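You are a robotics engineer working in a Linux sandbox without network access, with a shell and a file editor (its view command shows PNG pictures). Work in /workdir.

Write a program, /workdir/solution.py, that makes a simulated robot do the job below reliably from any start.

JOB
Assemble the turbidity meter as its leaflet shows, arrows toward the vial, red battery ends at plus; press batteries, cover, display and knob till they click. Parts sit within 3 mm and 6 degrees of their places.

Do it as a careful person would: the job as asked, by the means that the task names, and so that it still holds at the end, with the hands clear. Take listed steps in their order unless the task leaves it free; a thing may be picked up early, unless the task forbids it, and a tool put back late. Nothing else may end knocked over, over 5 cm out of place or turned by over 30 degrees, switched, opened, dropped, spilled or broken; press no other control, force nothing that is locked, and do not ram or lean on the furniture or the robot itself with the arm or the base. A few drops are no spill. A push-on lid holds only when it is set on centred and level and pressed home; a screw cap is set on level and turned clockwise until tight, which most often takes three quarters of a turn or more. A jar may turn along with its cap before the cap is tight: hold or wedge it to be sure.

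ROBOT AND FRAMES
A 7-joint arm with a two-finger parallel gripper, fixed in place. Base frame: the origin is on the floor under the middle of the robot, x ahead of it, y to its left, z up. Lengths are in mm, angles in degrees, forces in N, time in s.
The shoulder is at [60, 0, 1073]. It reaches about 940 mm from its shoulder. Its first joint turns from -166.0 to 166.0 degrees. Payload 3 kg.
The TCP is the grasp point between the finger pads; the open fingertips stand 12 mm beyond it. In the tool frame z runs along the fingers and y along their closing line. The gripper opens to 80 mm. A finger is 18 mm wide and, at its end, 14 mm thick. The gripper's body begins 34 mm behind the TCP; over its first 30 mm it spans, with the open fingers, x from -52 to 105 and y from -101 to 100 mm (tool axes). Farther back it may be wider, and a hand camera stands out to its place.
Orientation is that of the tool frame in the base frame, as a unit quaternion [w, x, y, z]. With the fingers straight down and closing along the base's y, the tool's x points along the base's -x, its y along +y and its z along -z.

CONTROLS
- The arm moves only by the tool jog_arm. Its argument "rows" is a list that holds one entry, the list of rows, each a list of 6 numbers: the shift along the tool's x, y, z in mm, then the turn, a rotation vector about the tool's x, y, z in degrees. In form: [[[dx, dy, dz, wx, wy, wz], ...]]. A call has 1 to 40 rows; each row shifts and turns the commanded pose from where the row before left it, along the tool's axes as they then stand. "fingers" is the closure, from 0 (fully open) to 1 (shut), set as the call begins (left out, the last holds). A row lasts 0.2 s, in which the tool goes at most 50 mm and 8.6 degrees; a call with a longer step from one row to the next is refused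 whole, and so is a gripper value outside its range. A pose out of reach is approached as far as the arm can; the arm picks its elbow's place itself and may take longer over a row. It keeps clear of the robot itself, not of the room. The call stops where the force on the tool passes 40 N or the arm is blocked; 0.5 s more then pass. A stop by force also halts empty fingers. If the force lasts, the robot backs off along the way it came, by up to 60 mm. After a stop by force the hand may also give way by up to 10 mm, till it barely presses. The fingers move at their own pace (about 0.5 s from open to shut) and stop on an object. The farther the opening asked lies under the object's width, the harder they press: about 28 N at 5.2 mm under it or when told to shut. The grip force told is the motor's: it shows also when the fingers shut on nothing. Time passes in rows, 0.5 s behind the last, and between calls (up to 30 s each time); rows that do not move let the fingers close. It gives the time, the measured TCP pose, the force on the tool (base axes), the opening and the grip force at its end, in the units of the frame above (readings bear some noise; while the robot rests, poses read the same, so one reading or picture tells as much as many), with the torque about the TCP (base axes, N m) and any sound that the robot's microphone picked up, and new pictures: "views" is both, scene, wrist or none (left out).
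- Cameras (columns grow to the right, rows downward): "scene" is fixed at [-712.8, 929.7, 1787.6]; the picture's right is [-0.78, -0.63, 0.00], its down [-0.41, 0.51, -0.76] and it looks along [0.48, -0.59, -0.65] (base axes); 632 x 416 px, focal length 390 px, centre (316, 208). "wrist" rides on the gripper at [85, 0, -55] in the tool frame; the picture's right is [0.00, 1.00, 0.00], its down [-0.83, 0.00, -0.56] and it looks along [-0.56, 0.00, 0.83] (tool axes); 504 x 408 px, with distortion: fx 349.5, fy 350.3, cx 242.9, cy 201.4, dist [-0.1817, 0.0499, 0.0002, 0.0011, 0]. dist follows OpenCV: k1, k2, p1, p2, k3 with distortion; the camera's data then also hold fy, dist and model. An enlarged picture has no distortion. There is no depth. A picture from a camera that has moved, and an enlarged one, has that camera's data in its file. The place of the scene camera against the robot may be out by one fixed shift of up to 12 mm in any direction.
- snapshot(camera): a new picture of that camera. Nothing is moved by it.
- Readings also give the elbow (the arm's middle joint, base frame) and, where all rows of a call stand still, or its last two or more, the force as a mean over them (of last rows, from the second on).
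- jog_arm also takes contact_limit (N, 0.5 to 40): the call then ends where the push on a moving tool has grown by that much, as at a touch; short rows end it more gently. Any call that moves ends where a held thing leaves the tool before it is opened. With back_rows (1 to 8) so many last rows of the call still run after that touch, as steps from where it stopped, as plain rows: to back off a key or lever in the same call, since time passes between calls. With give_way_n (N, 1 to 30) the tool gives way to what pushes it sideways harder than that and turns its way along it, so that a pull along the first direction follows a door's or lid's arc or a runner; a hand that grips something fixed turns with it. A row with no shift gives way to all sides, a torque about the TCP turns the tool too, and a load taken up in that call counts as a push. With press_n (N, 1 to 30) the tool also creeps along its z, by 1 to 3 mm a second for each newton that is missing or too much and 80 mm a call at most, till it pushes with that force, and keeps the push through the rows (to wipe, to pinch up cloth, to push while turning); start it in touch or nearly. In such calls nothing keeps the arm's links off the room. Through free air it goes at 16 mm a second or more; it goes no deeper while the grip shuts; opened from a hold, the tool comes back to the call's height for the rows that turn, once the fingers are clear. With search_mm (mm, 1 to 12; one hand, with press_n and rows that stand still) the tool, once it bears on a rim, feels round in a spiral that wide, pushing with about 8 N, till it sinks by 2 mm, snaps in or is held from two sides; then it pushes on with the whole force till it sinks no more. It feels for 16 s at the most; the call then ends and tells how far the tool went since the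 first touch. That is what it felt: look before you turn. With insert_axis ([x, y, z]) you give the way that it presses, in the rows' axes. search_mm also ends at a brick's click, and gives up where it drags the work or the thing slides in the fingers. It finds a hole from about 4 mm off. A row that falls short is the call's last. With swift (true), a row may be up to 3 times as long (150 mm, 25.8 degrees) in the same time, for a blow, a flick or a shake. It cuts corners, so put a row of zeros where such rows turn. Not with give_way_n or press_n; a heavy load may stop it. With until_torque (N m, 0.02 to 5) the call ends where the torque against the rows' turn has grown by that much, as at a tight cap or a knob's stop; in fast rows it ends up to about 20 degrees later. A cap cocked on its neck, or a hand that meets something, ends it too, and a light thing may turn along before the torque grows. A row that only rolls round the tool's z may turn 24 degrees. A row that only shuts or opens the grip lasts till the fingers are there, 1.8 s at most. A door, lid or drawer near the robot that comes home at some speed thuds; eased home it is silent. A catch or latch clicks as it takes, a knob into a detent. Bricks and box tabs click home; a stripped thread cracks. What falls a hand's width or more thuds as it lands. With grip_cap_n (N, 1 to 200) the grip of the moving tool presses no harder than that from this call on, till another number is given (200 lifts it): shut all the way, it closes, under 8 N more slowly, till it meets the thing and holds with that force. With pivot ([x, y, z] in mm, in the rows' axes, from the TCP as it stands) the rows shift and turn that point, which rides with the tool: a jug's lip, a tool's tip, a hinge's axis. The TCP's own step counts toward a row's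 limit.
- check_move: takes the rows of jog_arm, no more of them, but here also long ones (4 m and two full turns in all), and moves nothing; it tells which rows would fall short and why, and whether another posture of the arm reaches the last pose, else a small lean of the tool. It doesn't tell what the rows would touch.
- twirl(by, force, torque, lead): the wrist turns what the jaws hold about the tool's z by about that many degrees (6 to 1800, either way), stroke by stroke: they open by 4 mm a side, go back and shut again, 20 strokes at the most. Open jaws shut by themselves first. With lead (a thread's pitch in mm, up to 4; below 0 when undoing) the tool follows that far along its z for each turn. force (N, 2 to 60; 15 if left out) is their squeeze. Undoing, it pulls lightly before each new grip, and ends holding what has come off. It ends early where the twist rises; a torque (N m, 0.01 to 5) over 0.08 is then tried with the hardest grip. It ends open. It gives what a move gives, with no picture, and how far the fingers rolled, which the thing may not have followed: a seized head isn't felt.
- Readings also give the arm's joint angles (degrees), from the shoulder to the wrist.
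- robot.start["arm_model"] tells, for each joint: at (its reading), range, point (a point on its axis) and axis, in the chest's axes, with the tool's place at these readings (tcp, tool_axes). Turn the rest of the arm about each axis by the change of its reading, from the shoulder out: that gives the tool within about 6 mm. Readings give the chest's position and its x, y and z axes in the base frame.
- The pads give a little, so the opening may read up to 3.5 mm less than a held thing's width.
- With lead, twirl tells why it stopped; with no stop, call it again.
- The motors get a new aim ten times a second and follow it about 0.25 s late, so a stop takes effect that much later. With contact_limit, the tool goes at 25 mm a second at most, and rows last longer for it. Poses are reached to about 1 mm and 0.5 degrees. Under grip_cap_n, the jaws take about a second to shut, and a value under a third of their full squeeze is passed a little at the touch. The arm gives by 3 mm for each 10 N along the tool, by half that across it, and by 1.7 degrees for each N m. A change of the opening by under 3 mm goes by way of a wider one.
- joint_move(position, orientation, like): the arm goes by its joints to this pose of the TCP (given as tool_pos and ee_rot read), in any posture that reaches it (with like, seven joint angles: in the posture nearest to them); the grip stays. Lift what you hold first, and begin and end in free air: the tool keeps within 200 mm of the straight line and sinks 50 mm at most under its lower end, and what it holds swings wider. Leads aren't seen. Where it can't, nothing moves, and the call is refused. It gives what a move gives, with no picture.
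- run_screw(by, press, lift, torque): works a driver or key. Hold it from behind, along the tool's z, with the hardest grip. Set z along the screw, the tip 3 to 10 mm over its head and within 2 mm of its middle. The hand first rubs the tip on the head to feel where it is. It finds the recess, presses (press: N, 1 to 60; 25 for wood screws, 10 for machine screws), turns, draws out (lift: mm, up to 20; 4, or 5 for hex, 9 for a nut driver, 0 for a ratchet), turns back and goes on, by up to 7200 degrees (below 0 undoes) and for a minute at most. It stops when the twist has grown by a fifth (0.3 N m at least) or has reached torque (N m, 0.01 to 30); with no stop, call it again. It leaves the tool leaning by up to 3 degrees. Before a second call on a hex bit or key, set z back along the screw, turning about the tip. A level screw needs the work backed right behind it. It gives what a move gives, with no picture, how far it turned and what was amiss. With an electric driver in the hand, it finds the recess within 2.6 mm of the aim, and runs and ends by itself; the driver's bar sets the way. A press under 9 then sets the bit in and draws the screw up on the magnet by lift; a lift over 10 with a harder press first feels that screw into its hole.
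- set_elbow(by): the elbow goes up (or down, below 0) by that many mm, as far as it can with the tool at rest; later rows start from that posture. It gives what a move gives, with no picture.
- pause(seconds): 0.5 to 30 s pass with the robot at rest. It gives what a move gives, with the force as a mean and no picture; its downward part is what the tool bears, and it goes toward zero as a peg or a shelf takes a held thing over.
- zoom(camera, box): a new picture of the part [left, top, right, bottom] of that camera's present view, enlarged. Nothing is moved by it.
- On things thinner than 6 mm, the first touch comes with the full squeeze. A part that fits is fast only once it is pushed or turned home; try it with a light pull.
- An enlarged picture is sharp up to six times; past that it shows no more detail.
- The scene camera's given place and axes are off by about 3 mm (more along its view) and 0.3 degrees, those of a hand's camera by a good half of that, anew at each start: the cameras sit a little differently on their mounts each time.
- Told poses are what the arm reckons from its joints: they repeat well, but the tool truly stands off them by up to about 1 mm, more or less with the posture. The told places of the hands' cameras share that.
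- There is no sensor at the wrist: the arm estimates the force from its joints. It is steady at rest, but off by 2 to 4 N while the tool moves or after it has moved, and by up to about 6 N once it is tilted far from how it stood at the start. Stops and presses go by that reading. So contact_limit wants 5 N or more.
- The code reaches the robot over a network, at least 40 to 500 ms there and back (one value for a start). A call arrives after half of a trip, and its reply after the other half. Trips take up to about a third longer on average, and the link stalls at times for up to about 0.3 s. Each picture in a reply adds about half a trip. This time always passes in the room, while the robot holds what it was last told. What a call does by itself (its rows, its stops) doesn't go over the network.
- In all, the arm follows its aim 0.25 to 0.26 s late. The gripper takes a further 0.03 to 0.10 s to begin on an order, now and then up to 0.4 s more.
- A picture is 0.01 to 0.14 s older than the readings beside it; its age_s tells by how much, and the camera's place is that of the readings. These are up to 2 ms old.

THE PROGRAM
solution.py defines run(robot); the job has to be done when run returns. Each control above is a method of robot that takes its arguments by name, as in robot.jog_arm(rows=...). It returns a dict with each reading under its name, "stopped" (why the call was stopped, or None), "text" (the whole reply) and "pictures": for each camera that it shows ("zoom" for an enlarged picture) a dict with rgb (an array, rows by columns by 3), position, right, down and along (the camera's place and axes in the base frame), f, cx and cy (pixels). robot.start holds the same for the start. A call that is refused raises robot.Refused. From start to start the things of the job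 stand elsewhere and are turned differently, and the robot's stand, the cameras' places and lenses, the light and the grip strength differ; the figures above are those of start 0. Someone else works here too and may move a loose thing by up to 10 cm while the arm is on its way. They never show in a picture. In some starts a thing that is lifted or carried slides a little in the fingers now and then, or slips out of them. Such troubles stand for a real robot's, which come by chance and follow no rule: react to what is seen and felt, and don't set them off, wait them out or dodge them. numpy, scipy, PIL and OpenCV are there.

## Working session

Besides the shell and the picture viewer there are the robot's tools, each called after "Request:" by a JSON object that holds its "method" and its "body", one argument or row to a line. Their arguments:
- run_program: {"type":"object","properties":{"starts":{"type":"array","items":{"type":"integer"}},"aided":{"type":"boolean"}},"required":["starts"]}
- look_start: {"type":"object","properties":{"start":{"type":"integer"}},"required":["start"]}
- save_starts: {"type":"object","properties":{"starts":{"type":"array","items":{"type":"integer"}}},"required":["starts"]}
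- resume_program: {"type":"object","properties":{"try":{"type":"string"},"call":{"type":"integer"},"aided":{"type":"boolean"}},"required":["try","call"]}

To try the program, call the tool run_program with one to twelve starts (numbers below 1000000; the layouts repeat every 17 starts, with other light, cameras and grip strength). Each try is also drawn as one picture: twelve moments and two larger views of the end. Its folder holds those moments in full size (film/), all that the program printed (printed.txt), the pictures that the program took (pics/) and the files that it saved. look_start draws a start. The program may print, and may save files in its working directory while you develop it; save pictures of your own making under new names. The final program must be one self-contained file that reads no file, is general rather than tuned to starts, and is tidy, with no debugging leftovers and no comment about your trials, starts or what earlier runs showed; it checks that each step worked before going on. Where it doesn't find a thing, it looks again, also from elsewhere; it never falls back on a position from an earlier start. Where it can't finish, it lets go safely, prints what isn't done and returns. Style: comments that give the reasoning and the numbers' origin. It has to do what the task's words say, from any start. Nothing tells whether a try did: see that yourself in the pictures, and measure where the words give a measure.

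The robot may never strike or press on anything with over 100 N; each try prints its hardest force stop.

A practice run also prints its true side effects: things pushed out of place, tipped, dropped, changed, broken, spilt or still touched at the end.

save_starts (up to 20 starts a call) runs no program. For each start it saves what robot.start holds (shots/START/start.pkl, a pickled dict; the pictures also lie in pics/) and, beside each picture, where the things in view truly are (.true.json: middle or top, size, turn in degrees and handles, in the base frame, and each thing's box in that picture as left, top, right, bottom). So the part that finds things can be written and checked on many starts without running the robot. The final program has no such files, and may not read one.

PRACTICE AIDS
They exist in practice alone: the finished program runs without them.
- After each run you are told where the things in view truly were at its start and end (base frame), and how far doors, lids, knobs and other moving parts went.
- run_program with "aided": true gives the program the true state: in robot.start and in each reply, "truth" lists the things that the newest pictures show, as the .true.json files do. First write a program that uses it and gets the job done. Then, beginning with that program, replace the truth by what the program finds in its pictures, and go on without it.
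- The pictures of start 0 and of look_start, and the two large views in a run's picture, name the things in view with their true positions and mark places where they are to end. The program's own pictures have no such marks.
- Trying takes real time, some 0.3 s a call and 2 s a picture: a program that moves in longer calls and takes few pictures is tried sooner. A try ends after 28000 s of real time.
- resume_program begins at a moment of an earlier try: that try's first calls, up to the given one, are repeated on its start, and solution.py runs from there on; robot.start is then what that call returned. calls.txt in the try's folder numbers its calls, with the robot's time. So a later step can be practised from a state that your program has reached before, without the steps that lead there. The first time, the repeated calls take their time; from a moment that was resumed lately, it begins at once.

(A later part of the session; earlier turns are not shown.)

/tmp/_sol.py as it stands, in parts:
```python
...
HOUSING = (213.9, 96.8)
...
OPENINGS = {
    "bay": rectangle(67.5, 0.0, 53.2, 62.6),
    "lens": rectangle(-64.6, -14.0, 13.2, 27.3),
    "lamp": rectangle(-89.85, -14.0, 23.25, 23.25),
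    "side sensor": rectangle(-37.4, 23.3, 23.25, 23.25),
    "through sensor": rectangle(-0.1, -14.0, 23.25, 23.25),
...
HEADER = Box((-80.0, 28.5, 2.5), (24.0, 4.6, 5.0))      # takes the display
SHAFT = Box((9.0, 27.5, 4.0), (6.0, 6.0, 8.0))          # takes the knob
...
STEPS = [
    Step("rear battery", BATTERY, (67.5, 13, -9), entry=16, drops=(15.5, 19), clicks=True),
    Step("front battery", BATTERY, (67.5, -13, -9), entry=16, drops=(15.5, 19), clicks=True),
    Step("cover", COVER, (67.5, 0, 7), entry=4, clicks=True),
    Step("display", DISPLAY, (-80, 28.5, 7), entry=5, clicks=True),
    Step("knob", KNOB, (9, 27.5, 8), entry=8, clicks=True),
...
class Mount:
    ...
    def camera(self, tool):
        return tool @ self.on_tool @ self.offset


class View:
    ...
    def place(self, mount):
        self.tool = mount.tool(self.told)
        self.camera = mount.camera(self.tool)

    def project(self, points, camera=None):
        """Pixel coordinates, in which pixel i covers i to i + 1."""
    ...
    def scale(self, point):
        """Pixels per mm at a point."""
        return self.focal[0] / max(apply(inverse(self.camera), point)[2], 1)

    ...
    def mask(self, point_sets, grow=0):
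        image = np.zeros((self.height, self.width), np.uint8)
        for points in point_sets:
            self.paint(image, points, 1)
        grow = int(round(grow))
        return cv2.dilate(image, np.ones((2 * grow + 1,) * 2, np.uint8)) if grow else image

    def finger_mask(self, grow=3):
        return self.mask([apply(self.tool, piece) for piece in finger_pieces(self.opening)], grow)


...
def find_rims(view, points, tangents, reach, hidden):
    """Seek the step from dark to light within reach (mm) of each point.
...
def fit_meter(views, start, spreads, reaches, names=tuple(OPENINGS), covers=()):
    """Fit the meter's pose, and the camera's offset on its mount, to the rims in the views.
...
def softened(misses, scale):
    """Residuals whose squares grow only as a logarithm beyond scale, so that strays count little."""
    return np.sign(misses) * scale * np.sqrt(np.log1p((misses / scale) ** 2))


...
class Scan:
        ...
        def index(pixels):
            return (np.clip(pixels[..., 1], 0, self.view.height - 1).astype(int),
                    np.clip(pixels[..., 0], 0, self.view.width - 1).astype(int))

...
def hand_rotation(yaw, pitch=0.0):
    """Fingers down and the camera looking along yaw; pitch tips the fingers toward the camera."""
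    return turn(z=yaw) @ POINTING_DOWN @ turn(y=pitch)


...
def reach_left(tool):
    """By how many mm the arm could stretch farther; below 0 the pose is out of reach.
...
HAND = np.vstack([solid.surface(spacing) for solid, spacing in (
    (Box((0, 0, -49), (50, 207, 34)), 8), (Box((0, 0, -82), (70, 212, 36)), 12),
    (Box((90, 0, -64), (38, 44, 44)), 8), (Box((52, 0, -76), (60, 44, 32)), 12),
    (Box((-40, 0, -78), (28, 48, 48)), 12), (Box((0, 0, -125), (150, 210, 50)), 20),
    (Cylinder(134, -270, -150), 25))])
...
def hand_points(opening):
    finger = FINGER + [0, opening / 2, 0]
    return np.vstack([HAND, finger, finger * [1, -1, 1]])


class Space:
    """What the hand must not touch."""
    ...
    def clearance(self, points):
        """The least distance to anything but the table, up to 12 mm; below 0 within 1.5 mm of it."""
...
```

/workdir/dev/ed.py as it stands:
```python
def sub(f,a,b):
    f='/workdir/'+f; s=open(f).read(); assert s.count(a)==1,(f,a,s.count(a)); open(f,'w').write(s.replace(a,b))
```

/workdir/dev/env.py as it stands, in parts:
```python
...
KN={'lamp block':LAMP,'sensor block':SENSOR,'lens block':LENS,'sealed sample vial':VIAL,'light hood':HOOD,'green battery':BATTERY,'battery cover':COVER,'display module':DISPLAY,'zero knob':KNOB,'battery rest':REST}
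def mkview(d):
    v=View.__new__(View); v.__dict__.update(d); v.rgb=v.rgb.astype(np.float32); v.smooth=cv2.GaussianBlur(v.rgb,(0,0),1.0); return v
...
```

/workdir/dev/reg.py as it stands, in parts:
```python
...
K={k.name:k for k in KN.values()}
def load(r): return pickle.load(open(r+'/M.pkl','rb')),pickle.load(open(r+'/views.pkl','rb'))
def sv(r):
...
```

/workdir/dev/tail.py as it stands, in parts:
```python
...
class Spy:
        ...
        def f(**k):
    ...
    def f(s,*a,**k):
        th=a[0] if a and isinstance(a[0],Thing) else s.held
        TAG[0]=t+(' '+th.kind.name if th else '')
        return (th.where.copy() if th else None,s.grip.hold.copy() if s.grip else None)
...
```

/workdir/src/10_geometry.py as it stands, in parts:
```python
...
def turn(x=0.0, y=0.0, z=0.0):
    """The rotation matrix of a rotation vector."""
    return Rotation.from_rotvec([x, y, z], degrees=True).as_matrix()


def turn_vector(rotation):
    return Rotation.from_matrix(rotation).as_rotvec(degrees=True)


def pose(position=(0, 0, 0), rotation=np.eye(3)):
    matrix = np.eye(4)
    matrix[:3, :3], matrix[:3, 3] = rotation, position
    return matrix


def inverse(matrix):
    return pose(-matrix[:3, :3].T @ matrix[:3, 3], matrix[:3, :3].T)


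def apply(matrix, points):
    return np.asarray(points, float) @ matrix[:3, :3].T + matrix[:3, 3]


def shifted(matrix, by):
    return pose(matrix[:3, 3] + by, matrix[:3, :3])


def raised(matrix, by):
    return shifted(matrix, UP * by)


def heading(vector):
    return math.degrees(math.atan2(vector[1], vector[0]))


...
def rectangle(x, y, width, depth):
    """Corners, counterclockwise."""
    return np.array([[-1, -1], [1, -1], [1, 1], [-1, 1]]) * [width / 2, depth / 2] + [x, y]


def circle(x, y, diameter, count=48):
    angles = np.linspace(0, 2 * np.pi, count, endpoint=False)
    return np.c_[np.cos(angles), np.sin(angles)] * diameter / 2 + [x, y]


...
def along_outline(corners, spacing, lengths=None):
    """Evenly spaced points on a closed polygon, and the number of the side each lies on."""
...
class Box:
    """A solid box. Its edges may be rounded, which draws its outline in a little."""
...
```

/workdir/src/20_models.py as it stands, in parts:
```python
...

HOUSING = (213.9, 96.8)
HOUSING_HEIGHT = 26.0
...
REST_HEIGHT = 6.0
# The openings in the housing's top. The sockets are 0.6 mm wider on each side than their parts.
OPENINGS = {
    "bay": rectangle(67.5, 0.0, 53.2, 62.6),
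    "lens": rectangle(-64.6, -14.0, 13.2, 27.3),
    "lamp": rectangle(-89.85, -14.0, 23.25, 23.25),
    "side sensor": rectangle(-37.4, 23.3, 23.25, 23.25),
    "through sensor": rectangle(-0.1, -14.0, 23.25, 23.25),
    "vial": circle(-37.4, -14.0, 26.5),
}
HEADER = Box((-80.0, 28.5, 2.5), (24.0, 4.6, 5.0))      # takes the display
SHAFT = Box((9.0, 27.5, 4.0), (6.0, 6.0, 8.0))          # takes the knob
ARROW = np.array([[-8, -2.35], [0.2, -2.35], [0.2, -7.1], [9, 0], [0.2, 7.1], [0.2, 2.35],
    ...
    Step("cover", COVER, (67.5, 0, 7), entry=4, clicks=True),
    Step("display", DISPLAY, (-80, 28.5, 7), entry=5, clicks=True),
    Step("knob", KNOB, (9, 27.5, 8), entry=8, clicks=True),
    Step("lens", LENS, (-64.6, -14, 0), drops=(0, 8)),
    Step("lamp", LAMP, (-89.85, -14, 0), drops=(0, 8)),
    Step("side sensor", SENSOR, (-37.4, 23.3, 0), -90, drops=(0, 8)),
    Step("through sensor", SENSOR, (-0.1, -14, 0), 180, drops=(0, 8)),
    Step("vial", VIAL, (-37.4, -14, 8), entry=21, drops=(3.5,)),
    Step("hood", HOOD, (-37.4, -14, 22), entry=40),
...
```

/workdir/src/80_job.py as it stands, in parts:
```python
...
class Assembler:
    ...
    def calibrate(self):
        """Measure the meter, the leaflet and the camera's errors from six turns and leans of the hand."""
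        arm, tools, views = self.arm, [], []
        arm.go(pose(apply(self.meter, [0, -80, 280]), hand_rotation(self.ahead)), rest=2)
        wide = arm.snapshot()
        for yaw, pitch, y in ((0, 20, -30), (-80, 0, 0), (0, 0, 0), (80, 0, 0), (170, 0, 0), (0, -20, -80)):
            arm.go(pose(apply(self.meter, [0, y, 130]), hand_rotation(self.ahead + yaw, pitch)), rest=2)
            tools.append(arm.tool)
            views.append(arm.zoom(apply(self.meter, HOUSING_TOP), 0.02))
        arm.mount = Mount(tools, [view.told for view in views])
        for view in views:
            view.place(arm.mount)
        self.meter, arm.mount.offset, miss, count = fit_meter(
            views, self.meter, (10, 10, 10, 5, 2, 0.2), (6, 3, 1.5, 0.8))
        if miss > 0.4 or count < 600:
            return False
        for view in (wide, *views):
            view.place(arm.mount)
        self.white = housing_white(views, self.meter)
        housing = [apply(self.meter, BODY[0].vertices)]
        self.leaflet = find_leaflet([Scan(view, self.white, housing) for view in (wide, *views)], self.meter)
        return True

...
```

```bash
cd /workdir/dev; export OMP_NUM_THREADS=1 OPENBLAS_NUM_THREADS=1; cat > t.py <<'E'
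from env import *
from multiprocessing import Pool
cv2.setNumThreads(1)
me0=meter_edges
def one(r):
    global meter_edges
    (M,white,L),V=pickle.load(open(r+'/M.pkl','rb')),pickle.load(open(r+'/views.pkl','rb'))
    i0=[t for t,d in V].index('survey'); vs=[mkview(d) for t,d in V[i0-6:i0]]
    off0=np.eye(4); o=[]
    for sc,zs in ((1,10),(1.003,10),(0.997,10),(1,0.01)):
        meter_edges=lambda n:(me0(n)[0]*sc,me0(n)[1])
        M0=M.copy()
        if zs<1: M0[2,3]=766
        M2,off,miss,n=fit_meter(vs,M0,(10,10,zs,5,4,0.2),(1.5,0.8))
        o.append('%.2f %s %.3f'%(M2[2,3]-766,off[:3,3].round(1),miss))
    return r[14:],' | '.join(o)
with Pool(2) as P:
    for r in P.imap(one,sorted(glob.glob('/workdir/runs/01[345]*'))): print(*r)
E
python t.py; grep calibrated ../runs/01[345]*/log.txt | cut -c1-120; sed -n '/DRAG/,/SETBACK in move_aside/p' ../runs/015_start16/log.txt | grep '^   [0-9]* r' | cut -c1-260 | sed -n '1,9p;$p'
```

```text
013_start0 -0.33 [-0.4 -1.5 -1.9] 0.093 | -0.33 [-0.4 -1.5 -1.9] 0.093 | -0.33 [-0.4 -1.5 -1.9] 0.093 | -0.00 [-0.4 -1.5 -2.2] 0.096
013_start1 -0.57 [-0.4 -0.2 -2.8] 0.123 | -0.57 [-0.4 -0.2 -2.8] 0.123 | -0.57 [-0.4 -0.2 -2.8] 0.123 | -0.00 [-0.4 -0.2 -3.3] 0.139
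014_start2 -0.07 [ 0.2  0.8 -5.8] 0.065 | -0.07 [ 0.2  0.8 -5.8] 0.065 | -0.07 [ 0.2  0.8 -5.8] 0.065 | -0.00 [ 0.2  0.8 -5.9] 0.067
014_start3 -0.63 [-0.7  1.  -2.5] 0.117 | -0.63 [-0.7  1.  -2.5] 0.117 | -0.63 [-0.7  1.  -2.5] 0.117 | -0.00 [-0.6  1.3 -3. ] 0.126
014_start4 -0.85 [ 1.8  0.3 -3.1] 0.084 | -0.85 [ 1.8  0.3 -3.1] 0.084 | -0.85 [ 1.8  0.3 -3.1] 0.084 | -0.00 [ 1.9  0.6 -3.8] 0.115
014_start5 -1.43 [-1.3  0.7  4.3] 0.109 | -1.43 [-1.3  0.7  4.3] 0.109 | -1.43 [-1.3  0.7  4.3] 0.109 | -0.00 [-1.3  1.4  3. ] 0.112
014_start6 0.02 [-0.2  0.2 -0.7] 0.106 | 0.02 [-0.2  0.2 -0.7] 0.106 | 0.02 [-0.2  0.2 -0.7] 0.106 | -0.00 [-1.1 -0.8 -1.4] 0.085
014_start7 -0.98 [-1.4 -2.3  1.9] 0.101 | -0.98 [-1.4 -2.3  1.9] 0.101 | -0.98 [-1.4 -2.3  1.9] 0.101 | -0.00 [-1.7 -2.1  1.1] 0.109
015_start1 -0.67 [-0.3 -0.1 -2.6] 0.135 | -0.67 [-0.3 -0.1 -2.6] 0.135 | -0.67 [-0.3 -0.1 -2.6] 0.135 | -0.00 [-0.3  0.1 -3.2] 0.142
015_start16 -0.32 [ 1.1 -0.9 -2.6] 0.097 | -0.32 [ 1.1 -0.9 -2.6] 0.097 | -0.32 [ 1.1 -0.9 -2.6] 0.097 | -0.00 [ 2.3 -0.  -3.2] 0.075
015_start3 -1.17 [-0.5  0.5 -2.2] 0.127 | -1.17 [-0.5  0.5 -2.2] 0.127 | -1.17 [-0.5  0.5 -2.2] 0.127 | -0.00 [-0.3  1.6 -3.1] 0.134
015_start7 -0.01 [-1.6 -1.5  1. ] 0.099 | -0.01 [-1.6 -1.5  1. ] 0.099 | -0.01 [-1.6 -1.5  1. ] 0.099 | -0.00 [-1.4 -1.8  1.2] 0.100
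../runs/013_start0/log.txt:calibrated True [571.34 516.26 765.52] [-0.69  1.51 -0.64] [-0.41 -1.63 -2.01] [215.48 202.37
../runs/013_start1/log.txt:calibrated True [394.57 480.57 765.  ] [ 1.95  0.49 -0.86] [-0.47 -0.28 -2.78] [182.51 174.86
../runs/014_start2/log.txt:calibrated True [394.36 551.63 765.7 ] [-0.01  1.94 -0.69] [ 0.12  0.89 -5.85] [190.98 175.55
../runs/014_start3/log.txt:calibrated True [768.66  11.55 765.06] [-1.23 -1.48 -0.62] [-0.8   0.95 -2.39] [185.83 170.41
../runs/014_start4/log.txt:calibrated True [464.96 551.42 765.15] [ 1.32  1.69 -0.53] [ 1.83  0.16 -3.1 ] [224.55 204.36
../runs/014_start5/log.txt:calibrated True [464.66 551.92 764.67] [ 2.    0.13 -0.75] [-1.21  0.8   4.1 ] [227.55 211.93
../runs/014_start6/log.txt:calibrated True [768.69 110.51 764.78] [-1.48 -1.52 -0.5 ] [-0.98 -0.94 -0.54] [241.76 211.16
../runs/014_start7/log.txt:calibrated True [500.65 516.26 764.84] [-0.9  -1.49 -0.52] [-1.28 -1.95  1.97] [214.06 184.27
../runs/015_start1/log.txt:calibrated True [394.48 480.88 764.82] [ 1.94  0.27 -0.7 ] [-0.22 -0.13 -2.66] [163.93 156.73
../runs/015_start16/log.txt:calibrated True [430.02 445.43 764.63] [ 0.55 -1.39 -0.4 ] [ 2.15 -0.5  -2.39] [161.04 156.7
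../runs/015_start3/log.txt:calibrated True [768.65  11.67 764.55] [-1.35 -1.47 -0.64] [-0.68  0.55 -2.1 ] [178.35 162.34
../runs/015_start7/log.txt:calibrated True [500.9  516.06 763.87] [-0.74 -1.41 -0.37] [-1.32 -1.93  2.78] [161.28 138.71
   163 r3 {'fingers': 1.0} 306.6 [394.4, 521.8, 830.1] [-0.3, -0.6, -1.2] 0.0 [60, 32, -3, 111, 2, 36, 10] 
   164 r11  309.4 [541.8, 372.3, 816.5] [-0.1, -0.8, 0.0] 0.0 [47, 32, -9, 113, 9, 34, 16] 
   166 r5 {'contact_limit': 8.0} 312.0 [542.6, 372.0, 772.6] [0.8, -0.4, 0.5] 0.0 [46, 38, -8, 112, 10, 30, 15] 
   167 r4 {'contact_limit': 5} 313.4 [542.0, 373.0, 768.5] [0.0, -0.3, 1.5] 0.0 [46, 38, -8, 112, 10, 29, 15] stopped in row 4: TOUCH
   168 r36 {'press_n': 8.0} 321.1 [454.1, 283.7, 752.6] [5.9, 5.9, 8.2] 0.0 [43, 28, -6, 137, 12, 13, 11] 
   169 r6  322.9 [451.4, 279.2, 797.5] [-0.6, 0.0, -1.0] 0.0 [45, 20, -8, 140, 9, 19, 13] 
   170 r3 {'fingers': 0.0} 324.5 [451.4, 279.1, 797.4] [-1.0, 0.1, -1.1] 79.8 [45, 20, -8, 140, 9, 19, 13] 
   172 r3 {'fingers': 0.61} 326.5 [451.5, 279.2, 797.5] [-1.1, 0.1, -0.8] 31.5 [45, 20, -8, 140, 9, 19, 13] 
   173 r9  328.9 [455.3, 286.2, 816.4] [-0.9, -0.3, 0.9] 31.5 [40, 18, -4, 139, 4, 22, -9] 
   222 r5 {'contact_limit': 8.0} 417.4 [501.5, 325.4, 755.8] [0.1, -0.7, 0.6] 27.7 [44, 36, -5, 118, -25, 37, -44] stopped in row 5: TOUCH
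```

```bash
cd /workdir/dev; export OMP_NUM_THREADS=1 OPENBLAS_NUM_THREADS=1; cat > t.py <<'E'
from env import *
import env
env.YAW_SPAN=400
from multiprocessing import Pool
def best(a):
    r,kx=a
    M,white,L=pickle.load(open('/workdir/runs/%s/M.pkl'%r,'rb')); M=M.copy(); L=raised(L,766-M[2,3]); M[2,3]=766
    ahead=heading(M[:3,1]); sp=Space(M,L,[]); c=np.array(kx,float); pts=hand_points(19.3+6); out=[str((r,apply(inverse(M),c).round(),apply(inverse(M),L[:3,3]).round()))]
    for roll in (0,6,12):
        res=[]
        for sg in ((1,-1) if roll else (1,)):
          for yaw in range(-180,180,5):
            for pitch in range(-35,66,5):
              R=turn(z=ahead+yaw)@turn(x=sg*roll)@hand_rotation(0,pitch)
              tool=pose(c,R); low=apply(tool,pts[len(HAND):])[:,2].min(); tool=raised(tool,sp.floor+2.2-low)
              for off in (0,4,-4):
                t=shifted(tool,turn(z=ahead+yaw)@[off,0,0])
                r=min(reach_left(t),reach_left(raised(t,70)))
                if r<0: continue
                cl=sp.clearance(apply(t,pts))
                if cl>-3: cl=min(cl,sp.clearance(apply(raised(t,25),pts)))
                if cl!=-1: res.append((round(min(cl,r-6),1),round(cl,1),round(r),yaw,pitch,sg*roll,off))
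        out.append(str([tuple(float(v) for v in r) for r in sorted(res)[::-1][:4]]))
    return '\n'.join(out)
with Pool(2) as P: print(*P.map(best,(('015_start7',(762,468,748)),('015_start3',(779,127,748)),('015_start16',(547,377,748)))),sep='\n')
E
time python t.py
```

```text
('015_start7', array([218., 151., -18.]), array([-37.,  78., -23.]))
[(4.7, 4.7, 19.0, -140.0, 55.0, 0.0, 4.0), (4.1, 6.2, 10.0, -135.0, 55.0, 0.0, 4.0), (2.5, 2.7, 8.0, -135.0, 55.0, 0.0, 0.0), (1.6, 1.6, 17.0, -140.0, 55.0, 0.0, 0.0)]
[(6.7, 8.6, 13.0, -140.0, 55.0, -6.0, 4.0), (6.1, 6.1, 19.0, -135.0, 55.0, 6.0, 4.0), (4.9, 4.9, 22.0, -145.0, 55.0, -6.0, 4.0), (4.8, 5.3, 11.0, -140.0, 55.0, -6.0, 0.0)]
[(6.0, 6.0, 12.0, -145.0, 50.0, -12.0, 4.0), (3.0, 3.0, 21.0, -150.0, 50.0, -12.0, 4.0), (3.0, 3.0, 10.0, -145.0, 50.0, -12.0, 0.0), (1.6, 3.8, 8.0, -145.0, 45.0, -12.0, 4.0)]
('015_start3', array([-115.,   11.,  -18.]), array([ 21.,  78., -23.]))
[(-1.3, -1.3, 47.0, -85.0, -30.0, 0.0, -4.0), (-1.5, -1.5, 48.0, -85.0, -30.0, 0.0, 0.0), (-1.6, -1.6, 138.0, -160.0, 60.0, 0.0, -4.0), (-1.6, -1.6, 124.0, 50.0, -30.0, 0.0, 0.0)]
[(0.1, 0.1, 86.0, 90.0, 0.0, -6.0, 4.0), (0.1, 0.1, 86.0, -90.0, 0.0, 6.0, -4.0), (-0.0, -0.0, 89.0, 85.0, -5.0, -6.0, 4.0), (-0.0, -0.0, 89.0, -95.0, 5.0, 6.0, -4.0)]
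[(2.4, 2.4, 103.0, 90.0, 0.0, -12.0, 4.0), (2.4, 2.4, 103.0, -90.0, 0.0, 12.0, -4.0), (2.4, 2.4, 100.0, 90.0, 5.0, -12.0, 4.0), (2.4, 2.4, 100.0, -90.0, -5.0, 12.0, -4.0)]
('015_start16', array([131.,  35., -18.]), array([ -4.,  81., -23.]))
[(-0.9, -0.9, 210.0, -125.0, 55.0, 0.0, 4.0), (-1.0, -1.0, 220.0, -130.0, 35.0, 0.0, 4.0), (-1.0, -1.0, 204.0, -25.0, -35.0, 0.0, 0.0), (-1.0, -1.0, 195.0, 65.0, -35.0, 0.0, 0.0)]
[(1.7, 1.7, 223.0, 55.0, -25.0, -6.0, -4.0), (1.7, 1.7, 223.0, -125.0, 25.0, 6.0, 4.0), (1.6, 1.6, 232.0, 130.0, 25.0, -6.0, -4.0), (1.5, 1.5, 218.0, -120.0, 35.0, 6.0, 4.0)]
[(6.8, 6.8, 236.0, 120.0, 25.0, -12.0, -4.0), (6.4, 6.4, 229.0, 120.0, 30.0, -12.0, -4.0), (5.9, 5.9, 234.0, 125.0, 20.0, -12.0, -4.0), (5.6, 5.6, 226.0, 65.0, -20.0, -12.0, -4.0)]
real	0m10.892s
user	0m16.185s
sys	0m0.071s
```

```bash
cd /workdir/dev; export OMP_NUM_THREADS=1 OPENBLAS_NUM_THREADS=1; cat > t.py <<'E'
from env import *
st=pickle.load(open('/workdir/shots/0/start.pkl','rb')); print(st['arm_model'])
E
python t.py; grep -h "fall short" ../runs/01*/log.txt | cut -c1-400 | sort -u | head -5;  grep -h "joints allow" -r ../runs/004_start0/ ../runs/009_start9 2>/dev/null | head -3 | cut -c1-400
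```

```text
{'at': [73.21, -21.6, 14.37, 152.29, 6.96, 48.91, 82.03], 'range': [[-164.0, 164.0], [-99.0, 99.0], [-164.0, 164.0], [6.0, 174.0], [-164.0, 164.0], [-33.0, 179.0], [-209.0, 119.0]], 'point': [[60.0, 0.0, 0.0], [60.0, 0.0, 0.0], [26.4, -111.4, 293.8], [28.3, -34.3, 323.2], [66.1, 307.0, 132.6], [66.1, 307.0, 132.6], [78.3, 394.1, 25.6]], 'axis': [[0.0, 0.0, 1.0], [-0.9573, 0.2889, 0.0], [-0.1064, -0.3524, 0.9298], [-0.9941, 0.0591, -0.0913], [0.1047, 0.7463, -0.6573], [-0.9903, 0.1389, 0.0], [0.0, 0.0, -1.0]], 'slides': [False, False, False, False, False, False, False], 'tcp': [78.3, 394.1, -74.4], 'tool_axes': [[-1.0, 0.0003, 0.0], [0.0003, 1.0, 0.0], [0.0, 0.0, -1.0]]}
    return "row" not in self.robot.check_move(rows=rows_for([self.aim, *poses]))["would fall short"]
KeyError: 'would fall short'
```

```bash
cd /workdir/dev; export OMP_NUM_THREADS=1 OPENBLAS_NUM_THREADS=1; cat > t.py <<'E'
from env import *
import env
from multiprocessing import Pool
cv2.setNumThreads(1)
me0=meter_edges
def one(r):
    (M,white,L),V=pickle.load(open(r+'/M.pkl','rb')),pickle.load(open(r+'/views.pkl','rb'))
    i0=[t for t,d in V].index('survey'); vs=[mkview(d) for t,d in V[i0-6:i0]]
    tools=[v.tool for v in vs]; o=[]
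    import re
    for sc,sp,rounds in ((1,(10,10,10,5,2,.2),(6,3,1.5,.8)),(1,(10,10,10,5,2,.2),(6,4,3,2,1.5,1,.8,.8)),(1,(10,10,10,5,4,.4),(6,4,3,2,1.5,1,.8,.8)),(.997,(10,10,10,5,4,.4),(6,4,3,2,1.5,1,.8,.8))):
        env.meter_edges=lambda n:(me0(n)[0]*sc,me0(n)[1])
        M2,off,miss,n=fit_meter(vs,shifted(M,[1,1,2]),sp,rounds)
        o.append('%5.2f %s %s %.3f'%(M2[2,3]-766,off[:3,3].round(1),turn_vector(off[:3,:3]).round(1) if sp[5]>.3 and sc==1 else '',miss))
    return r[14:],' | '.join(o)
with Pool(2) as P:
    for r in P.imap(one,sorted(glob.glob('/workdir/runs/01[345]*'))): print(*r)
E
python t.py
```

```text
013_start0 -0.33 [-0.4 -1.5 -1.9]  0.093 | -0.34 [-0.4 -1.5 -1.9]  0.092 | -0.30 [-0.3 -1.5 -2. ] [-0.   0.1  0.4] 0.089 | -0.08 [-0.3 -1.6 -1.6]  0.082
013_start1 -0.57 [-0.4 -0.2 -2.8]  0.121 | -0.57 [-0.4 -0.2 -2.8]  0.121 | -0.56 [-0.5 -0.3 -2.8] [-0.1  0.  -0.2] 0.122 | -0.40 [-0.5 -0.4 -2.3]  0.122
014_start2 -0.09 [ 0.2  0.8 -5.8]  0.064 | -0.09 [ 0.2  0.8 -5.8]  0.064 | -0.07 [ 0.2  0.8 -5.8] [-0.  -0.1 -0.1] 0.064 |  0.02 [ 0.2  0.6 -5.3]  0.064
014_start3 -0.66 [-0.7  1.  -2.4]  0.118 | -0.66 [-0.7  1.  -2.4]  0.118 | -0.62 [-0.6  1.  -2.5] [-0.1 -0.1  0.3] 0.115 | -0.53 [-0.6  0.9 -2. ]  0.114
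014_start4 -0.86 [ 1.8  0.3 -3.1]  0.083 | -0.85 [ 1.8  0.3 -3.1]  0.082 | -0.85 [ 1.8  0.2 -3.1] [-0.1 -0.   0.2] 0.082 | -0.76 [ 1.8  0.1 -2.6]  0.084
014_start5 -1.34 [-1.3  0.8  4.2]  0.113 | -1.35 [-1.3  0.8  4.2]  0.112 | -1.39 [-1.3  0.8  4.3] [ 0.1 -0.  -0.1] 0.109 | -1.02 [-1.3  0.9  4.5]  0.109
014_start6 -0.96 [-1.  -1.  -0.5]  0.079 | -0.96 [-1.  -1.  -0.5]  0.079 | -0.95 [-1.  -1.  -0.5] [ 0.1 -0.2  0.2] 0.077 | -0.77 [-1.  -1.2 -0.1]  0.076
014_start7 -0.92 [-1.4 -2.3  1.9]  0.100 | -0.92 [-1.4 -2.3  1.9]  0.099 | -0.94 [-1.4 -2.4  1.9] [-0.1  0.  -0.1] 0.099 | -0.79 [-1.4 -2.5  2.3]  0.094
015_start1 -0.68 [-0.3 -0.1 -2.6]  0.136 | -0.69 [-0.3 -0.1 -2.6]  0.135 | -0.67 [-0.3 -0.1 -2.6] [-0.  -0.  -0.1] 0.136 | -0.36 [-0.3 -0.2 -2.3]  0.127
015_start16 -1.09 [ 2.1 -0.6 -2.3]  0.076 | -1.09 [ 2.1 -0.6 -2.3]  0.075 | -1.02 [ 2.1 -0.5 -2.3] [0.1 0.  0.1] 0.077 | -0.18 [ 2.1 -0.3 -2.4]  0.070
015_start3 -1.20 [-0.5  0.5 -2.1]  0.126 | -1.21 [-0.5  0.5 -2.1]  0.127 | -1.14 [-0.5  0.5 -2.2] [-0.2 -0.1  0.2] 0.127 | -0.85 [-0.6  0.4 -1.8]  0.123
015_start7 -2.05 [-1.3 -2.4  3. ]  0.118 | -2.05 [-1.3 -2.4  3. ]  0.117 | -2.16 [-1.3 -2.6  3.1] [-0.  -0.  -0.1] 0.117 | -1.59 [-1.3 -2.6  3.2]  0.111
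```

```bash
cd /workdir/dev; export OMP_NUM_THREADS=1 OPENBLAS_NUM_THREADS=1; cat > t.py <<'E'
from env import *
D={}
for r in sorted(glob.glob('/workdir/runs/01[2345]*')):
    if not os.path.exists(r+'/views.pkl'): continue
    Mp=pickle.load(open(r+'/M.pkl','rb')); M=Mp[0]; V=pickle.load(open(r+'/views.pkl','rb'))
    last={}
    for t,d in V:
        for x in d.get('truth',[]):
            if x['name'] in KN:
                c=apply(inverse(M),x['centre'])
                for st in STEPS:
                    if st.kind is KN[x['name']] and np.linalg.norm(c-st.place[:3,3])<4: last[st.name]=c-st.place[:3,3]
    for k,v in last.items(): D.setdefault(k,[]).append(v[:2])
for st in STEPS:
    if st.name in D: a=np.array(D[st.name]); print(st.name,st.place[:2,3],len(a),a.mean(0),a.std(0))
E
python t.py
```

```text
rear battery [67.5 13. ] 12 [-0.39  0.01] [0.51 0.27]
front battery [ 67.5 -13. ] 12 [-0.4  0.5] [0.49 0.35]
cover [67.5  0. ] 12 [-0.28  0.1 ] [0.45 0.26]
display [-80.   28.5] 9 [ 1.27 -0.32] [0.31 0.33]
knob [ 9.  27.5] 6 [ 0.26 -0.29] [0.51 0.19]
lens [-64.6 -14. ] 9 [0.71 0.5 ] [0.62 0.33]
lamp [-89.85 -14.  ] 9 [1.03 0.52] [0.4  0.28]
side sensor [-37.4  23.3] 9 [ 0.71 -0.16] [0.41 0.39]
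through sensor [ -0.1 -14. ] 8 [0.22 0.26] [0.39 0.28]
vial [-37.4 -14. ] 2 [ 0.38 -0.46] [0.17 0.07]
hood [-37.4 -14. ] 8 [0.46 0.83] [1.08 1.19]
```

```bash
cd /workdir/dev; export OMP_NUM_THREADS=1 OPENBLAS_NUM_THREADS=1; cat > geo2.py <<'E'
from env import *
import env
from scipy.optimize import least_squares
from scipy.sparse import lil_matrix
names=list(OPENINGS)
outl=[(OPENINGS[n],2.0) for n in names]+[(rectangle(0,0,*HOUSING)[::-1],5.0)]
pts,tan=meter_edges(names); owner=[]
for k,(o,sp) in enumerate(outl):
    on,side=along_outline(o,sp); away=np.linalg.norm(on[:,None]-o[None],axis=2).min(1); owner+= [k]*int(((away>1.5)|(len(o)>4)).sum())
owner=np.array(owner); cen=np.array([o.mean(0) for o,_ in outl]); size=np.array([np.ptp(o,axis=0) for o,_ in outl])
def model(g):
    g=g.reshape(-1,4).copy(); g[-1,:2]=0
    p=pts.copy(); p[:,:2]=cen[owner]+g[owner,:2]+(pts[:,:2]-cen[owner])*(1+g[owner,2:]/size[owner]); return p
R=[]
for r in sorted(glob.glob('/workdir/runs/01[345]*')):
    (M,white,L),V=pickle.load(open(r+'/M.pkl','rb')),pickle.load(open(r+'/views.pkl','rb'))
    i0=[t for t,d in V].index('survey'); vs=[mkview(d) for t,d in V[i0-6:i0]]; M=M.copy(); M[2,3]=766
    M,off,_,_=fit_meter(vs,M,(10,10,.01,5,4,.4),(1.5,1,.8))
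    hid=[v.finger_mask(6)|v.mask([apply(M,s.vertices) for s in(HEADER,SHAFT)],1.5*v.scale(M[:3,3])) for v in vs]
    R.append(dict(M=M,vs=vs,cams=[v.camera@off for v in vs],hid=hid,r=r))
ng=4*len(outl); x=np.zeros(ng+10*len(R))
def un(x,i):
    y=x[ng+10*i:ng+10*i+10]; M=R[i]['M']; return pose(M[:3,3]+y[:3],turn(z=y[3])@M[:3,:3]),pose(y[4:7],turn(*y[7:]))
for ZS,reach in ((.01,1.5),(.01,1),(.01,.8),(5,.8),(5,.8)):
    P=model(x[:ng]); F=[]
    for i,r in enumerate(R):
        M,off=un(x,i); f=[]
        for v,c,h in zip(r['vs'],r['cams'],r['hid']):
            v.camera=c@off; f.append(find_rims(v,apply(M,P),tan@M[:3,:3].T,reach,h))
        F.append(f)
    def rr(x,i,P):
        M,off=un(x,i); r=R[i]
        return np.concatenate([((v.project(apply(M,P[u]),c@off)-px)*n).sum(1)/v.scale(M[:3,3]) for v,c,(u,px,n) in zip(r['vs'],r['cams'],F[i])])
    def res(x):
        P=model(x[:ng]); return np.concatenate([np.r_[softened(rr(x,i,P),.12)/.5,x[ng+10*i+2]/ZS] for i in range(len(R))]+[x[:ng]/5])
    n=[len(rr(x,i,P))+1 for i in range(len(R))]; S=lil_matrix((sum(n)+ng,len(x)),dtype=int); S[:,:ng]=1; a=0
    for i,k in enumerate(n): S[a:a+k,ng+10*i:ng+10*i+10]=1; a+=k
    x=least_squares(res,x,jac_sparsity=S,x_scale='jac',max_nfev=12).x; P=model(x[:ng])
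    print(ZS,'miss',np.mean([np.median(abs(rr(x,i,P))) for i in range(len(R))]).round(3),'z',x[ng+2::10])
    if reach==.8:
        g=x[:ng].reshape(-1,4); print(*['%s c%s s%s'%(nm,cen[k]+g[k,:2]*(k<6),size[k]+g[k,2:]) for k,nm in enumerate(names+['housing'])],sep='\n') if ZS<1 or 1 else 0
E
time python geo2.py
```

```text
0.01 miss 0.092 z [ 0. -0.  0. -0. -0. -0. -0. -0.  0.  0. -0. -0.]
0.01 miss 0.089 z [ 0. -0.  0. -0. -0. -0. -0. -0.  0.  0. -0. -0.]
0.01 miss 0.089 z [ 0. -0.  0. -0. -0. -0. -0. -0.  0.  0. -0. -0.]
bay c[66.86  0.  ] s[52.45 61.85]
lens c[-63.99 -13.88] s[13.04 26.94]
lamp c[-88.95 -13.87] s[23.04 22.87]
side sensor c[-37.05  23.06] s[22.94 22.87]
through sensor c[ -0.1 -13.9] s[22.91 22.81]
vial c[-37.04 -13.9 ] s[26.15 26.12]
housing c[0. 0.] s[211.74  95.73]
5 miss 0.08 z [ 0.13 -0.07  0.09 -0.23 -0.71 -0.63 -0.67 -0.51  0.25  0.4  -0.4  -0.74]
bay c[66.93 -0.01] s[52.5  61.93]
lens c[-64.06 -13.91] s[13.05 26.98]
lamp c[-89.04 -13.9 ] s[23.06 22.89]
side sensor c[-37.09  23.07] s[22.96 22.9 ]
through sensor c[ -0.1  -13.92] s[22.94 22.83]
vial c[-37.07 -13.93] s[26.17 26.15]
housing c[0. 0.] s[211.96  95.81]
5 miss 0.08 z [ 0.13 -0.06  0.09 -0.23 -0.71 -0.63 -0.67 -0.5   0.26  0.4  -0.39 -0.74]
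bay c[66.93 -0.01] s[52.5  61.93]
lens c[-64.06 -13.91] s[13.05 26.98]
lamp c[-89.04 -13.9 ] s[23.06 22.89]
side sensor c[-37.09  23.07] s[22.96 22.9 ]
through sensor c[ -0.1  -13.91] s[22.94 22.83]
vial c[-37.07 -13.93] s[26.17 26.15]
housing c[0. 0.] s[211.95  95.81]
real	0m25.423s
user	0m24.584s
sys	0m0.832s
```

```bash
cd /workdir/dev; export OMP_NUM_THREADS=1 OPENBLAS_NUM_THREADS=1; cat > t.py <<'E'
from ed import sub
import pickle
print({t['name']:t['size'] for t in pickle.load(open('lay.pkl','rb'))[0][0]})
F='src/20_models.py'
s=open('/workdir/'+F).read()
for a,b in (('HOUSING = (213.9, 96.8)','HOUSING = (212.0, 95.9)'),('are 0.6 mm wider','are 0.5 mm wider'),
 ('rectangle(67.5, 0.0, 53.2, 62.6)','rectangle(67, 0, 52.5, 62)'),('rectangle(-64.6, -14.0, 13.2, 27.3)','rectangle(-64, -14, 13, 27)'),
 ('rectangle(-89.85, -14.0, 23.25, 23.25)','rectangle(-89, -14, 23, 23)'),('rectangle(-37.4, 23.3, 23.25, 23.25)','rectangle(-37, 23, 23, 23)'),
 ('rectangle(-0.1, -14.0, 23.25, 23.25)','rectangle(0, -14, 23, 23)'),('circle(-37.4, -14.0, 26.5)','circle(-37, -14, 26.2)'),
 ('Box((-80.0, 28.5, 2.5), (24.0, 4.6, 5.0))      #','Box((-79, 28, 2.5), (24, 4.6, 5))      #'),('Box((9.0, 27.5, 4.0), (6.0, 6.0, 8.0))          #','Box((9, 27, 4), (6, 6, 8))              #'),
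 ('(67.5, ','(67, '),('(-80, 28.5, 7)','(-79, 28, 7)'),('(9, 27.5, 8)','(9, 27, 8)'),('(-64.6, -14, 0)','(-64, -14, 0)'),('(-89.85, -14, 0)','(-89, -14, 0)'),('(-37.4, 23.3, 0)','(-37, 23, 0)'),('(-0.1, -14, 0)','(0, -14, 0)'),('(-37.4, -14,','(-37, -14,')):
    assert a in s,a; s=s.replace(a,b)
open('/workdir/'+F,'w').write(s)
sub('src/80_job.py','(10, 10, 10, 5, 2, 0.2), (6, 3, 1.5, 0.8))','(10, 10, 10, 5, 4, 0.4), (6, 3, 1.5, 1, 0.8))')
E
python t.py; cat > t.py <<'E'
from env import *
from multiprocessing import Pool
cv2.setNumThreads(1)
def one(r):
    (M,white,L),V=pickle.load(open(r+'/M.pkl','rb')),pickle.load(open(r+'/views.pkl','rb'))
    i0=[t for t,d in V].index('survey'); vs=[mkview(d) for t,d in V[i0-6:i0]]; o=[]
    for d in ([1,1,2],[-3,2,-3]):
        M2,off,miss,n=fit_meter(vs,shifted(M,d),(10,10,10,5,4,.4),(6,3,1.5,1,.8))
        o.append('%5.2f %s %.3f %d'%(M2[2,3]-766,off[:3,3].round(1),miss,n))
    return r[14:],' | '.join(o)
with Pool(2) as P:
    for r in P.imap(one,sorted(glob.glob('/workdir/runs/01[345]*'))): print(*r)
E
python t.py
```

```text
{'lamp block': [22.0, 22.0, 36.0], 'sensor block': [22.0, 22.0, 36.0], 'lens block': [12.0, 26.0, 36.0], 'sealed sample vial': [25.0, 25.0, 58.0], 'light hood': [35.0, 35.0, 44.0], 'green battery': [50.0, 14.0, 15.0], 'battery cover': [62.0, 72.0, 14.0], 'display module': [44.0, 26.0, 14.0], 'zero knob': [20.0, 20.0, 16.0], 'leaflet': [420.0, 193.0, 265.0], 'battery rest': [32.0, 72.0, 6.0]}
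013_start0  0.12 [-0.4 -1.9 -0.6] 0.066 2388 |  0.12 [-0.4 -1.9 -0.6] 0.067 2390
013_start1 -0.10 [-0.4 -0.8 -1.5] 0.108 2387 | -0.11 [-0.4 -0.8 -1.5] 0.110 2392
014_start2  0.11 [ 0.2  0.3 -4.2] 0.077 2382 |  0.11 [ 0.2  0.3 -4.2] 0.078 2390
014_start3 -0.26 [-0.8  0.5 -1. ] 0.094 2380 | -0.26 [-0.8  0.5 -1. ] 0.095 2388
014_start4 -0.71 [ 2.   0.1 -1.4] 0.099 2361 | -0.71 [ 2.   0.1 -1.4] 0.101 2369
014_start5 -0.65 [-1.2  0.7  5.3] 0.094 2369 | -0.65 [-1.3  0.7  5.3] 0.096 2377
014_start6 -0.68 [-0.8 -1.4  1. ] 0.061 2357 | -0.68 [-0.8 -1.5  1. ] 0.062 2359
014_start7 -0.52 [-1.4 -2.7  3.3] 0.074 2385 | -0.52 [-1.4 -2.7  3.3] 0.075 2387
015_start1  0.27 [-0.4 -0.4 -1.6] 0.096 2344 |  0.27 [-0.4 -0.4 -1.6] 0.098 2346
015_start16  0.36 [ 1.9 -0.4 -1.7] 0.053 2364 |  0.35 [ 1.9 -0.4 -1.7] 0.054 2366
015_start3 -0.49 [-0.7  0.1 -0.9] 0.113 2345 | -0.50 [-0.7  0.  -0.9] 0.115 2353
015_start7 -0.76 [-1.5 -2.7  3.7] 0.072 2348 | -0.76 [-1.5 -2.7  3.7] 0.073 2348
```

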